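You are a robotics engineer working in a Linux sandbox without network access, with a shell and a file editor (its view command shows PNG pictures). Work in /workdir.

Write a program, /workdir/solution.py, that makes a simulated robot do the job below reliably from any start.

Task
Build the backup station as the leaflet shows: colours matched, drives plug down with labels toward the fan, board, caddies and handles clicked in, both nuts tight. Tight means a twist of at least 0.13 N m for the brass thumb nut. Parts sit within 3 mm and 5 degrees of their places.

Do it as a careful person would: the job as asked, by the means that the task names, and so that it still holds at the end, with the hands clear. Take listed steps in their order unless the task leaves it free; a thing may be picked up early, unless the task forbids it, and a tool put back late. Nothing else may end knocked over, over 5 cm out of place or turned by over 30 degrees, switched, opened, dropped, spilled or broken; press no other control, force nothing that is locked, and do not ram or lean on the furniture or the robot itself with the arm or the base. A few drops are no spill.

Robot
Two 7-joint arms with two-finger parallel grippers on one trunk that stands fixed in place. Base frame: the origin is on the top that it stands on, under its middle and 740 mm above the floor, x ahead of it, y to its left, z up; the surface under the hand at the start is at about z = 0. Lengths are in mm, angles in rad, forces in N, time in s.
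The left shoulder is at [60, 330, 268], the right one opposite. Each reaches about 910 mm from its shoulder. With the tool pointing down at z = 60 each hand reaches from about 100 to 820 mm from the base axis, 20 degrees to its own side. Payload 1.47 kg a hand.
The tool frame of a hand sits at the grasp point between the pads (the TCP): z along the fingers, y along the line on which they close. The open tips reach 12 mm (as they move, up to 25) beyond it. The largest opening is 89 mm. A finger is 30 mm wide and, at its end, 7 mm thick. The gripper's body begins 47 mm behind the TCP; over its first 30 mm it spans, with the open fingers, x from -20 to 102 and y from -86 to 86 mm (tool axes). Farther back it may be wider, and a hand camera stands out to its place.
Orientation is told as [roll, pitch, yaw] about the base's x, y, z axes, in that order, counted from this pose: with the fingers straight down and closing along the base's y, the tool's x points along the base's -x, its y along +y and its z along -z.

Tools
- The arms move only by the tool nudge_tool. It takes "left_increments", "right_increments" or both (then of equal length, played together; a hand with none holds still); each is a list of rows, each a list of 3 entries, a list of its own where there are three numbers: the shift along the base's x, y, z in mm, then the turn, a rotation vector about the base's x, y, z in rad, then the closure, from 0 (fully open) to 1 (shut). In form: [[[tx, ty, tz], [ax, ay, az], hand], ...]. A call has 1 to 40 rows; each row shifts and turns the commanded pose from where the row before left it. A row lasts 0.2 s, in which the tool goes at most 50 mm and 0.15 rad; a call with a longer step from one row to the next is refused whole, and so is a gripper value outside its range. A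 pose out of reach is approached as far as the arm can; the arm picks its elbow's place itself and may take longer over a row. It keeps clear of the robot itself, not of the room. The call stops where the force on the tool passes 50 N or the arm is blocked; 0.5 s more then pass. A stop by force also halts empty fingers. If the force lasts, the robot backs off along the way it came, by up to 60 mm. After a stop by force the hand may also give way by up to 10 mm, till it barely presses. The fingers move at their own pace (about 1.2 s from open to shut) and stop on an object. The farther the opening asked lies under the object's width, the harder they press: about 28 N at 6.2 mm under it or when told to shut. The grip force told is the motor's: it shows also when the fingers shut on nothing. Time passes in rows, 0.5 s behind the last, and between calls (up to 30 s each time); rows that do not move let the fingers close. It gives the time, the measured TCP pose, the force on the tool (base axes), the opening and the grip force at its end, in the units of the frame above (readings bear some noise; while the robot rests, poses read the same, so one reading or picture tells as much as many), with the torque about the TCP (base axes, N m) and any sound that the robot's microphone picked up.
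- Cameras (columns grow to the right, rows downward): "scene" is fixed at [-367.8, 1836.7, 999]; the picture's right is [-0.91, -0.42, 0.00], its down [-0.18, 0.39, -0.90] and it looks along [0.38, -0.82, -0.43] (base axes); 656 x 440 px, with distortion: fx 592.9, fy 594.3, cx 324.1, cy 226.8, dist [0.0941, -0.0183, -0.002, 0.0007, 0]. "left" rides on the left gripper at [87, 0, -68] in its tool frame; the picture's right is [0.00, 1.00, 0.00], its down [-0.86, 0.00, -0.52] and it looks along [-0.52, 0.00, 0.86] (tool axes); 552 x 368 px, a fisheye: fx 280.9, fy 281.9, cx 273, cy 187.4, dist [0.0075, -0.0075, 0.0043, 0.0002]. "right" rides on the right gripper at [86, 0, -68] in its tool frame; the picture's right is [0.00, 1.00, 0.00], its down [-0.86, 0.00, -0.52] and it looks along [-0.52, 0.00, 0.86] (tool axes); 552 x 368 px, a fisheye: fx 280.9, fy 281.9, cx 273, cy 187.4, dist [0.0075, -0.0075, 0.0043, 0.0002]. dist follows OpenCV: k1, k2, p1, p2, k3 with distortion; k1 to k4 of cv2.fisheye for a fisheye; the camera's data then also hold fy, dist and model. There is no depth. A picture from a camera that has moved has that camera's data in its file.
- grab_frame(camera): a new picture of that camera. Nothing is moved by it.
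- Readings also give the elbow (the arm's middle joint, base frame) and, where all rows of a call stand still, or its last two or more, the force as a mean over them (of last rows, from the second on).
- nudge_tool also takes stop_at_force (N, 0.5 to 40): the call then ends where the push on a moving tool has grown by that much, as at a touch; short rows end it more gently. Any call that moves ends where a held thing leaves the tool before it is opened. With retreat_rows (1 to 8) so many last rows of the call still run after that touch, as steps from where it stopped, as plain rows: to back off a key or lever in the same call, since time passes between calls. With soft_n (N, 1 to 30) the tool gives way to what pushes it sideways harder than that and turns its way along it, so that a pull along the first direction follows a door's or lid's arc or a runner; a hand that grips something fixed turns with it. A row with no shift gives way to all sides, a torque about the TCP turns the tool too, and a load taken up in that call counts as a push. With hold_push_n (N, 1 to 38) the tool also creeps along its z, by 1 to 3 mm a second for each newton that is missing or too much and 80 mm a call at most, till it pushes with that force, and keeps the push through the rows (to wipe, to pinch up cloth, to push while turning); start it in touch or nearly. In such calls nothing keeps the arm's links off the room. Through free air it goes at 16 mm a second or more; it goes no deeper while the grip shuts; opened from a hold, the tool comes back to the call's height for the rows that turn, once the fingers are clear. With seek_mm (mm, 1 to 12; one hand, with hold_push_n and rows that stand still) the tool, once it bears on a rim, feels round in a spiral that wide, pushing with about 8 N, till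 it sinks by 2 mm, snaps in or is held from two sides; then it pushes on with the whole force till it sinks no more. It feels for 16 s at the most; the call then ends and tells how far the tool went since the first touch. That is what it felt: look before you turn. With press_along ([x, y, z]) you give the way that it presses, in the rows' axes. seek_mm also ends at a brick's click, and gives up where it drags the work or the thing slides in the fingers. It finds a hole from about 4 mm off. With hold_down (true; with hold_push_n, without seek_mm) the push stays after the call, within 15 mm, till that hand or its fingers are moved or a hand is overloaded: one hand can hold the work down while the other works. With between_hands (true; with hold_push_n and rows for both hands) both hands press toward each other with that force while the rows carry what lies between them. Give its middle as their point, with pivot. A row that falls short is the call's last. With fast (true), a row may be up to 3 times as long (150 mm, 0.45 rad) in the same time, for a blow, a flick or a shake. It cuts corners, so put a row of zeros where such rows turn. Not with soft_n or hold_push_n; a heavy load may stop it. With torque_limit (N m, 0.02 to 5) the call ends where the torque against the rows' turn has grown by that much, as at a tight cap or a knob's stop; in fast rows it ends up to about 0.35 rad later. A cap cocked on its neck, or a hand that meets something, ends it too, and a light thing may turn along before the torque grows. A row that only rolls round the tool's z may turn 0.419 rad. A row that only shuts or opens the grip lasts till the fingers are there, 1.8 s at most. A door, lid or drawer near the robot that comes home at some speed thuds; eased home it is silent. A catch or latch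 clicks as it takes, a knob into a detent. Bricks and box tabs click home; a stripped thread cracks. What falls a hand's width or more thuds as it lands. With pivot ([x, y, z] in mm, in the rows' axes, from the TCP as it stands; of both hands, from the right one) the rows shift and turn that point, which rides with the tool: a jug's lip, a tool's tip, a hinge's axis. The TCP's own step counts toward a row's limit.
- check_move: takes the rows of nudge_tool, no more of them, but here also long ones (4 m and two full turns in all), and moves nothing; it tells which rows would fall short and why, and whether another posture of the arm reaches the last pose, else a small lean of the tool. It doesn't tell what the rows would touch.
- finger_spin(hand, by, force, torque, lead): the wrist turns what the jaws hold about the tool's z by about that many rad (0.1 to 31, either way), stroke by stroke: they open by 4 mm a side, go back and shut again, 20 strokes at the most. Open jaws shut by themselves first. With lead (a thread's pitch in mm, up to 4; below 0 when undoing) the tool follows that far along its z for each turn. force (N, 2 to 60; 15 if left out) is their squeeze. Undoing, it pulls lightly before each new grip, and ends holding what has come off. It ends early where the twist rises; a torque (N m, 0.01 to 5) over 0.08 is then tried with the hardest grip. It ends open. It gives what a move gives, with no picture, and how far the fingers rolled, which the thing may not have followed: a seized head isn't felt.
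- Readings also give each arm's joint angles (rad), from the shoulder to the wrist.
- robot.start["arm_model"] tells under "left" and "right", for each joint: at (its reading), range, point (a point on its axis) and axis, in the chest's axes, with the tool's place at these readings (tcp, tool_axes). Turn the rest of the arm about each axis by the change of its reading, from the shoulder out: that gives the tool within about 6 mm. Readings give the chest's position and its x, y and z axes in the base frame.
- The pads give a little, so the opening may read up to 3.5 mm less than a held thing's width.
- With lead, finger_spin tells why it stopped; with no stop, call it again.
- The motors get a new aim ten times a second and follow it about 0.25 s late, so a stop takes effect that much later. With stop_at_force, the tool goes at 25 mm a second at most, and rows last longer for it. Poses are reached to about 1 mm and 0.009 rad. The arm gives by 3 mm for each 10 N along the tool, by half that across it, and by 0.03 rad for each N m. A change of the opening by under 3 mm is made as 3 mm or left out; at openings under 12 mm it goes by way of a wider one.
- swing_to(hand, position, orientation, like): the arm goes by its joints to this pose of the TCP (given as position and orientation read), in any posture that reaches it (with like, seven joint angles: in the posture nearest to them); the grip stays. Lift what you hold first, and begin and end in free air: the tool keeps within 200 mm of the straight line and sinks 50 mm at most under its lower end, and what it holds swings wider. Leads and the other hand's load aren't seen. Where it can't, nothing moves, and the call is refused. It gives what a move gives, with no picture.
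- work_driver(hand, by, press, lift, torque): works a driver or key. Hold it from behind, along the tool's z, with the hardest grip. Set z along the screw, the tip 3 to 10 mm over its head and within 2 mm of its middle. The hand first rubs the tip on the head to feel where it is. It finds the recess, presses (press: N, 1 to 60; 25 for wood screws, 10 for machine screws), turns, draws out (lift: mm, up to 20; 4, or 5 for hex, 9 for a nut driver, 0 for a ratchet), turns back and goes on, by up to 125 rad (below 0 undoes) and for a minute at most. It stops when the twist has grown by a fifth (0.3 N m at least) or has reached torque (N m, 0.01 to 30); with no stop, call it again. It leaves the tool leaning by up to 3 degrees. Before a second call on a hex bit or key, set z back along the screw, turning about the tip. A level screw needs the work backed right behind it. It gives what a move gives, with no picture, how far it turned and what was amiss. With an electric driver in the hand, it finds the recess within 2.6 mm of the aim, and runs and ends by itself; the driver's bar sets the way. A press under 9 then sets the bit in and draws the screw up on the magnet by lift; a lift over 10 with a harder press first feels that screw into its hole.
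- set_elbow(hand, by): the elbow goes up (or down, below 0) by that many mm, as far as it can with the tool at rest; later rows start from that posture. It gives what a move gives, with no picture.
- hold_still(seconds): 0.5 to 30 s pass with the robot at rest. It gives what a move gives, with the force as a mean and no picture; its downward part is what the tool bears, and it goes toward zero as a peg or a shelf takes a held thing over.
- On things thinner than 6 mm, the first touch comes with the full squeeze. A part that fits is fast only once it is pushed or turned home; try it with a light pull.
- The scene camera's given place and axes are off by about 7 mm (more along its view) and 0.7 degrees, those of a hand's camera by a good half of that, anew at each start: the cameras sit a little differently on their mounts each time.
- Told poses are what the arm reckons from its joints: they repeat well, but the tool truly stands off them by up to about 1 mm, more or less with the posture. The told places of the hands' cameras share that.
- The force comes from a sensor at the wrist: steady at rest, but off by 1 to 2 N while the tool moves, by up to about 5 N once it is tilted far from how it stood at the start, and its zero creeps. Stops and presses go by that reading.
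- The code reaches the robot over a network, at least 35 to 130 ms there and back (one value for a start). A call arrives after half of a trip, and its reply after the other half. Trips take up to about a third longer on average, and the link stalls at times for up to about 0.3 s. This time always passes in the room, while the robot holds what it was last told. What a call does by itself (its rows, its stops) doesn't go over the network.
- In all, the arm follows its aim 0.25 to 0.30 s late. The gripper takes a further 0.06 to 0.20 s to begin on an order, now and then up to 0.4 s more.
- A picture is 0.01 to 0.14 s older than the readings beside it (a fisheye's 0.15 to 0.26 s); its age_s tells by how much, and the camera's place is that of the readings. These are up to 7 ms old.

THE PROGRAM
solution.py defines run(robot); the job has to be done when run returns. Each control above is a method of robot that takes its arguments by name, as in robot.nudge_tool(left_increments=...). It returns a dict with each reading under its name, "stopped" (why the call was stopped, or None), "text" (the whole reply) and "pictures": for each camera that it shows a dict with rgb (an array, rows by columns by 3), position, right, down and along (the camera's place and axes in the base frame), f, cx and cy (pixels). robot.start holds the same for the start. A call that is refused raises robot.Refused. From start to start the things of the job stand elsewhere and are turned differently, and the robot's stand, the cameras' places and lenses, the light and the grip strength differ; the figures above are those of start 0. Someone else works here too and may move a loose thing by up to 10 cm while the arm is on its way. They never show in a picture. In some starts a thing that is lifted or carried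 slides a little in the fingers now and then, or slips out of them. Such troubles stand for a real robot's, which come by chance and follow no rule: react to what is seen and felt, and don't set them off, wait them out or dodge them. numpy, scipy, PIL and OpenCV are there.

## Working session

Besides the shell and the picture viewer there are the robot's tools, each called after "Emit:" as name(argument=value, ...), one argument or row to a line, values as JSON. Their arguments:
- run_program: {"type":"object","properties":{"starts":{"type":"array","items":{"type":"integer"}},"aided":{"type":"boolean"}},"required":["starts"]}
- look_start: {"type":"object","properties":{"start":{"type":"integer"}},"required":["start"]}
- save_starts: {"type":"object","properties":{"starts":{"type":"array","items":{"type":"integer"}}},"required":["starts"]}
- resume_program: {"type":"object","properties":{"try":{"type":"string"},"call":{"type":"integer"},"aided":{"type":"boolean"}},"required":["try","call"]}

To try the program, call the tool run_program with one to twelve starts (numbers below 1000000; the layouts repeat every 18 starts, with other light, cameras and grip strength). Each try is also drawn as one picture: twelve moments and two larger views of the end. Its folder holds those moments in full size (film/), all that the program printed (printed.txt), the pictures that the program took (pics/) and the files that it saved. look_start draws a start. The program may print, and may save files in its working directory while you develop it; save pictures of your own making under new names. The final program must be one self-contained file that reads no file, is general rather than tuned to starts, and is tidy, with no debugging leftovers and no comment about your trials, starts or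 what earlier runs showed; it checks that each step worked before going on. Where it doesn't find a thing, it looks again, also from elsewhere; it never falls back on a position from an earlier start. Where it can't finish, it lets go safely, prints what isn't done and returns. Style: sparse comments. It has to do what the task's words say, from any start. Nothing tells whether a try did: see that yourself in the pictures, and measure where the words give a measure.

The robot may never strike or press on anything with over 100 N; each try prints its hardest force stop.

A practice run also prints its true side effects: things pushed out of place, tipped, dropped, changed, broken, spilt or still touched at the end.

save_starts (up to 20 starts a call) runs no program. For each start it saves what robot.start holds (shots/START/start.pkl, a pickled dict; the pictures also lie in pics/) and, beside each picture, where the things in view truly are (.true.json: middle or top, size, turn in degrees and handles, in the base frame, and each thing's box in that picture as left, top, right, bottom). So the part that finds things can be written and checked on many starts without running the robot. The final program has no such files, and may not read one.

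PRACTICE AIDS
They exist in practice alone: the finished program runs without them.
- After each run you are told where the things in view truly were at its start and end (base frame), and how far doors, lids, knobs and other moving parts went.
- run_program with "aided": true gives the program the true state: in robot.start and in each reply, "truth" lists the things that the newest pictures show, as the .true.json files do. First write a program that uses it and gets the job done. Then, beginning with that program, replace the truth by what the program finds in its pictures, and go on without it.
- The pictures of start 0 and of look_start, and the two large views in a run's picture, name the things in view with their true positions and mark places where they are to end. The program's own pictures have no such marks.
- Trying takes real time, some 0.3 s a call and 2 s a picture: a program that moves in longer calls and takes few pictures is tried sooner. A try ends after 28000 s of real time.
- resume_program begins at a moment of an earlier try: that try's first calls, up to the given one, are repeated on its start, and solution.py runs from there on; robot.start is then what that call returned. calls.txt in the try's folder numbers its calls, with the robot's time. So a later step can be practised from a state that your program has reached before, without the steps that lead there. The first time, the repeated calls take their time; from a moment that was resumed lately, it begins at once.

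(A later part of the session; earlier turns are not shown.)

Emit:
run_program(
  starts=[3],
)

```text
start 3: the program ran to its end; ended at 112 s after 87 calls; force stops 0; side effects: pressed on wallx+ with the arm or base; picture: runs/005_start3/film.png
truly, at the start (base frame, mm): backup station housing middle [426.0, 80.0, 68.0], turned -73.0 degrees; backup drive middle [418.0, 429.0, 56.0], turned -88.0 degrees; backup drive middle [419.0, 391.0, 56.0], turned 92.0 degrees; backup drive middle [420.0, 353.0, 56.0], turned 92.0 degrees; backup drive middle [421.0, 315.0, 56.0], turned -88.0 degrees; case fan middle [423.0, 271.0, 46.0], turned -88.0 degrees; dust filter middle [501.0, -325.0, 55.0], turned -68.0 degrees; station lid middle [210.0, -4.0, 21.0], turned -134.0 degrees; red caddy middle [438.0, -168.0, 52.0], turned -68.0 degrees; red caddy handle middle [525.0, 229.0, 8.0], turned -171.0 degrees; yellow caddy middle [472.0, -252.0, 52.0], turned -68.0 degrees; yellow caddy handle middle [148.0, 218.0, 8.0], turned 127.0 degrees; green caddy middle [421.0, -127.0, 52.0], turned -68.0 degrees; green caddy handle middle [465.0, 567.0, 8.0], turned 60.0 degrees; blue caddy middle [455.0, -210.0, 52.0], turned -68.0 degrees; blue caddy handle middle [272.0, 212.0, 8.0], turned -70.0 degrees
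truly, at the end (base frame, mm): backup station housing middle [426.0, 80.0, 68.0], turned -73.0 degrees; backup drive middle [418.0, 429.0, 56.0], turned -88.0 degrees; backup drive middle [419.0, 391.0, 56.0], turned 92.0 degrees; backup drive middle [420.0, 353.0, 56.0], turned 92.0 degrees; backup drive middle [421.0, 315.0, 56.0], turned -88.0 degrees; case fan middle [423.0, 271.0, 46.0], turned -88.0 degrees; dust filter middle [501.0, -325.0, 55.0], turned -68.0 degrees; station lid middle [210.0, -4.0, 21.0], turned -134.0 degrees; red caddy middle [438.0, -168.0, 52.0], turned -68.0 degrees; red caddy handle middle [525.0, 229.0, 8.0], turned -171.0 degrees; yellow caddy middle [472.0, -252.0, 52.0], turned -68.0 degrees; yellow caddy handle middle [148.0, 218.0, 8.0], turned 127.0 degrees; green caddy middle [421.0, -127.0, 52.0], turned -68.0 degrees; green caddy handle middle [465.0, 567.0, 8.0], turned 60.0 degrees; blue caddy middle [455.0, -210.0, 52.0], turned -68.0 degrees; blue caddy handle middle [272.0, 212.0, 8.0], turned -70.0 degrees
 0.014, 1.011, 0.583]
[0.3, 0, 0] [426.6, 80.6, 199.7] [0.002, -0.002, 3.138] [0.435, -0.054, 0.159, 2.187, 0.014, 1.011, 0.583]
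[0.3, 0, 0] [427.1, 79.6, 200.0] [0.002, -0.002, 3.138] [0.435, -0.052, 0.161, 2.183, 0.012, 1.011, 0.585]
[0.3, 0, 0] [427.0, 79.7, 199.9] [0.002, -0.002, 3.138] [0.435, -0.052, 0.161, 2.183, 0.012, 1.011, 0.585]
[0, 0.3, 0] [428.2, 80.2, 199.7] [0.002, -0.002, 3.138] [0.435, -0.051, 0.159, 2.182, 0.012, 1.011, 0.583]
[0, 0.3, 0] [428.1, 80.1, 199.6] [0.002, -0.002, 3.138] [0.435, -0.051, 0.159, 2.182, 0.012, 1.011, 0.583]
[0, 0.3, 0] [427.4, 81.3, 199.7] [0.002, -0.002, 3.138] [0.433, -0.054, 0.159, 2.185, 0.012, 1.011, 0.581]
[0, 0.3, 0] [427.4, 81.2, 199.8] [0.002, -0.002, 3.138] [0.433, -0.054, 0.159, 2.185, 0.012, 1.011, 0.581]
[0, 0.3, 0] [427.4, 81.2, 199.8] [0.002, -0.002, 3.138] [0.433, -0.054, 0.159, 2.185, 0.012, 1.011, 0.581]
[0, 0, 0] [427.4, 81.2, 199.8] [0.002, -0.002, 3.138] [0.433, -0.054, 0.159, 2.185, 0.012, 1.011, 0.581]
[0, 0, 0] [427.4, 81.2, 199.8] [0.002, -0.002, 3.138] [0.433, -0.054, 0.159, 2.185, 0.012, 1.011, 0.581]
[0, -1, 0] [427.4, 81.2, 199.8] [0.002, -0.002, 3.138] [0.433, -0.054, 0.159, 2.185, 0.012, 1.011, 0.581]
[0, -1, 0] [427.2, 79.3, 199.5] [0.002, -0.002, 3.138] [0.435, -0.051, 0.161, 2.182, 0.012, 1.011, 0.585]
[0, -1, 0] [427.9, 78.3, 199.6] [0.002, -0.002, 3.138] [0.436, -0.047, 0.161, 2.178, 0.012, 1.011, 0.586]
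[0, 0, -1] [427.9, 78.4, 199.5] [0.002, -0.002, 3.138] [0.436, -0.047, 0.161, 2.18, 0.012, 1.011, 0.586]
[0, 0, -1] [427.9, 78.3, 198.4] [0.002, -0.002, 3.138] [0.436, -0.047, 0.161, 2.182, 0.012, 1.007, 0.586]
[0, 0, -1] [427.6, 78.3, 197.3] [0.002, -0.004, 3.138] [0.436, -0.045, 0.161, 2.183, 0.012, 1.005, 0.586]
 86.2 p [427.6, 78.2, 197.4] o [0.002, -0.002, 3.138] F [0.1, 0.1, -0.1] M [-0.01, 0.03, 0.0] open 88.9 0.0 | None {'hardest press of base, trunk or arm so far': '111 N', 'stops so far': 1}
swing 4.4s [ 0.51 -0.23 -0.    2.07 -0.    1.3  -2.63] dq 0.057 [-0.2 -0.1 -0.2] [ 0. -2.  3.] 
swing 6.0s [ 0.2  -0.45 -0.    2.26 -0.    1.33  1.77] dq 0.036 [0.  0.3 0.3] [-0.   2.   0.2] 
swing 2.0s [-0.02 -0.41 -0.    2.47  0.95  1.29  1.17] dq 0.005 [ 0.3 -0.4 -0.3] [-5.   -1.24 -3.36] 
swing 2.6s [ 0.51 -0.23  0.    2.07  0.    1.3  -1.06] dq 0.02 [0.1 0.3 0. ] [4.  0.  0.2] 
swing 2.6s [ 0.51 -0.23  0.    2.07  0.    1.3   0.51] dq 0.018 [ 0.5  0.1 -0.3] [-2.    3.    0.41] 
swing 2.6s [ 0.51 -0.23  0.    2.07  0.    1.3   2.08] dq 0.005 [-0.3  0.4  0.2] [ 0.  -2.   3.8]
```

```bash
cd /workdir; cut -c1-200 runs/005_start3/printed.txt
```

```text
go [ 400 -280  330] stopped stopped in row 5 (right hand): the arm was blocked (forearm on something outside); the commanded pose is now the measured one [ 0.2  0.  -0.1] [-15.2  54.5   9. ]
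swing 4.3s [ 0.6  -0.11  0.    2.07  0.    1.18  0.6 ] dq 0.045 [-0.3 -0.2  0.3] [ 2.   -0.   -1.59] 
swing 1.1s [ 0.62 -0.06  0.    2.27 -0.    0.93  0.62] dq 0.025 [ 0.2  0.3 -0.2] [ 2.    2.   -3.59] 
swing 1.4s [ 0.5   0.22 -0.    1.86  0.21  1.46  0.44] dq 0.004 [-0.2 -0.4  0.5] [ 0.    2.   -3.59] 
swing 1.9s [ 0.69 -0.24  0.    2.55 -0.48  0.57  1.06] dq 0.028 [ 0.  -0.3 -0.1] [ 4.6  -1.    0.36] 
swing 2.0s [ 0.46 -0.24 -0.    2.42  0.55  0.84  0.11] dq 0.012 [ 0.  -0.1  0.6] [-4.  -2.  -1.6] 
swing 1.8s [ 0.79  0.13  0.    1.92 -0.32  1.43  0.89] dq 0.017 [-0.2  0.3 -0.2] [-1.   -2.    1.59] 
swing 2.3s [ 0.63  0.   -0.    2.2  -0.    0.94  2.2 ] dq 0.061 [ 0.4  0.2 -0.5] [2.  2.  1.8] 
swing 1.5s [ 0.48 -0.13 -0.    2.39  0.59  0.76  1.65] dq 0.004 [-0.1  0.1  0.3] [-0.   -1.8  -4.33] 
swing 1.9s [ 0.77  0.2   0.    1.92 -0.29  1.31  2.46] dq 0.006 [ 0.3 -0.1 -0.1] [-2.    1.84  4.57] 
swing 1.6s [ 0.72 -0.24 -0.    2.46 -0.5   0.64  2.65] dq 0.009 [-0.4  0.2  0.2] [-2.   0.  -0.2] 
swing 1.8s [ 0.51  0.27 -0.    1.73  0.21  1.55  2.03] dq 0.014 [ 0.3 -0.5  0.3] [-4.   -5.   -1.19] 
swing 6.7s [ 0.59  0.02  0.    2.17 -0.    0.94 -3.02] dq 0.183 [-0.57 -0.09 -0.3 ] [-1.36 -2.67  0.24] 
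swing 1.5s [ 0.6  -0.23  0.    2.58 -0.16  0.35 -2.87] dq 0.011 [-0.47 -0.09  0.1 ] [ 2.3  -3.42  1.98] 
swing 2.1s [ 0.57  0.33 -0.    1.73  0.04  1.48 -3.05] dq 0.003 [-0.67 -0.09 -0.7 ] [ 1.37  2.67 -3.76] 
swing 1.4s [ 0.79  0.07  0.    2.02 -0.45  1.24 -2.63] dq 0.038 [-1.07  0.01 -0.6 ] [-2.69 -0.87 -1.76] 
swing 6.9s [ 0.4  -0.   -0.    2.13  0.51  1.11  2.82] dq 0.124 [0.03 0.31 0.  ] [ 0.91  1.78 -1.76] 
swing 5.1s [ 0.57 -0.05  0.    2.26 -0.    0.93 -1.  ] dq 0.017 [ 0.1 -0.3 -0.3] [ 0.   2.  -3.8] 
swing 1.3s [ 0.74  0.15  0.    1.96 -0.33  1.35 -0.7 ] dq 0.065 [ 0.7 -0.1 -0.4] [-5.   -0.01  2.2 ] 
swing 1.8s [ 0.43 -0.15 -0.    2.42  0.53  0.77 -1.5 ] dq 0.065 [-0.1 -0.1 -0.1] [2.  0.  0.2] 
swing 1.7s [ 0.46  0.22  0.    1.79  0.2   1.54 -1.16] dq 0.051 [ 0.3  0.2 -0.2] [ 0.  -3.   1.2] 
swing 1.9s [ 0.66 -0.31  0.    2.53 -0.48  0.62 -0.57] dq 0.016 [-0.1 -0.2  0. ] [-0.   3.   2.2] 
swing 2.7s [ 0.57  0.01 -0.    2.19 -0.    0.94 -2.25] dq 0.038 [0.43 0.06 0.2 ] [-1.59 -1.57 -0.16] 
swing 1.6s [ 0.71 -0.14  0.    2.4  -0.59  0.73 -1.7 ] dq 0.07 [-0.27  0.06 -0.1 ] [-1.09 -2.46  0.97] 
swing 1.8s [ 0.44  0.21 -0.    1.9   0.28  1.33 -2.5 ] dq 0.038 [-0.67 -0.44  0.2 ] [ 6.75  0.09 -2.88] 
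swing 1.4s [ 0.7   0.26  0.    1.74 -0.23  1.53 -2.07] dq 0.009 [ 0.03 -0.24 -0.1 ] [ 0.62 -1.9  -0.16] 
swing 1.8s [ 0.47 -0.23 -0.    2.44  0.52  0.67 -2.72] dq 0.066 [-0.37 -0.34 -0.2 ] [-1.9  -0.62 -0.16] 
swing 4.6s [ 0.6  -0.06  0.    2.19 -0.    1.01  0.6 ] dq 0.164 [-0.3  0.2  0.1] [-2.    2.   -1.59] 
[0.3, 0, 0] [425.6, 80.1, 199.9] [0.002, -0.004, 3.138] [0.436, -0.056, 0.161, 2.189, 0.014, 1.011, 0.585]
[0.3, 0, 0] [426.7, 80.7, 199.8] [0.002, -0.002, 3.138] [0.435, -0.054, 0.159, 2.187, 0.014, 1.011, 0.583]
[0.3, 0, 0] [426.6, 80.6, 199.7] [0.002, -0.002, 3.138] [0.435, -0.054, 0.159, 2.187, 0.014, 1.011, 0.583]
[0.3, 0, 0] [427.1, 79.6, 200.0] [0.002, -0.002, 3.138] [0.435, -0.052, 0.161, 2.183, 0.012, 1.011, 0.585]
[0.3, 0, 0] [427.0, 79.7, 199.9] [0.002, -0.002, 3.138] [0.435, -0.052, 0.161, 2.183, 0.012, 1.011, 0.585]
[0, 0.3, 0] [428.2, 80.2, 199.7] [0.002, -0.002, 3.138] [0.435, -0.051, 0.159, 2.182, 0.012, 1.011, 0.583]
[0, 0.3, 0] [428.1, 80.1, 199.6] [0.002, -0.002, 3.138] [0.435, -0.051, 0.159, 2.182, 0.012, 1.011, 0.583]
[0, 0.3, 0] [427.4, 81.3, 199.7] [0.002, -0.002, 3.138] [0.433, -0.054, 0.159, 2.185, 0.012, 1.011, 0.581]
[0, 0.3, 0] [427.4, 81.2, 199.8] [0.002, -0.002, 3.138] [0.433, -0.054, 0.159, 2.185, 0.012, 1.011, 0.581]
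[0, 0.3, 0] [427.4, 81.2, 199.8] [0.002, -0.002, 3.138] [0.433, -0.054, 0.159, 2.185, 0.012, 1.011, 0.581]
[0, 0, 0] [427.4, 81.2, 199.8] [0.002, -0.002, 3.138] [0.433, -0.054, 0.159, 2.185, 0.012, 1.011, 0.581]
[0, 0, 0] [427.4, 81.2, 199.8] [0.002, -0.002, 3.138] [0.433, -0.054, 0.159, 2.185, 0.012, 1.011, 0.581]
[0, -1, 0] [427.4, 81.2, 199.8] [0.002, -0.002, 3.138] [0.433, -0.054, 0.159, 2.185, 0.012, 1.011, 0.581]
[0, -1, 0] [427.2, 79.3, 199.5] [0.002, -0.002, 3.138] [0.435, -0.051, 0.161, 2.182, 0.012, 1.011, 0.585]
[0, -1, 0] [427.9, 78.3, 199.6] [0.002, -0.002, 3.138] [0.436, -0.047, 0.161, 2.178, 0.012, 1.011, 0.586]
[0, 0, -1] [427.9, 78.4, 199.5] [0.002, -0.002, 3.138] [0.436, -0.047, 0.161, 2.18, 0.012, 1.011, 0.586]
[0, 0, -1] [427.9, 78.3, 198.4] [0.002, -0.002, 3.138] [0.436, -0.047, 0.161, 2.182, 0.012, 1.007, 0.586]
[0, 0, -1] [427.6, 78.3, 197.3] [0.002, -0.004, 3.138] [0.436, -0.045, 0.161, 2.183, 0.012, 1.005, 0.586]
 86.2 p [427.6, 78.2, 197.4] o [0.002, -0.002, 3.138] F [0.1, 0.1, -0.1] M [-0.01, 0.03, 0.0] open 88.9 0.0 | None {'hardest press of base, trunk or arm so far': '111 N', 'stops so far': 1}
swing 4.4s [ 0.51 -0.23 -0.    2.07 -0.    1.3  -2.63] dq 0.057 [-0.2 -0.1 -0.2] [ 0. -2.  3.] 
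swing 6.0s [ 0.2  -0.45 -0.    2.26 -0.    1.33  1.77] dq 0.036 [0.  0.3 0.3] [-0.   2.   0.2] 
swing 2.0s [-0.02 -0.41 -0.    2.47  0.95  1.29  1.17] dq 0.005 [ 0.3 -0.4 -0.3] [-5.   -1.24 -3.36] 
swing 2.6s [ 0.51 -0.23  0.    2.07  0.    1.3  -1.06] dq 0.02 [0.1 0.3 0. ] [4.  0.  0.2] 
swing 2.6s [ 0.51 -0.23  0.    2.07  0.    1.3   0.51] dq 0.018 [ 0.5  0.1 -0.3] [-2.    3.    0.41] 
swing 2.6s [ 0.51 -0.23  0.    2.07  0.    1.3   2.08] dq 0.005 [-0.3  0.4  0.2] [ 0.  -2.   3.8] 
```

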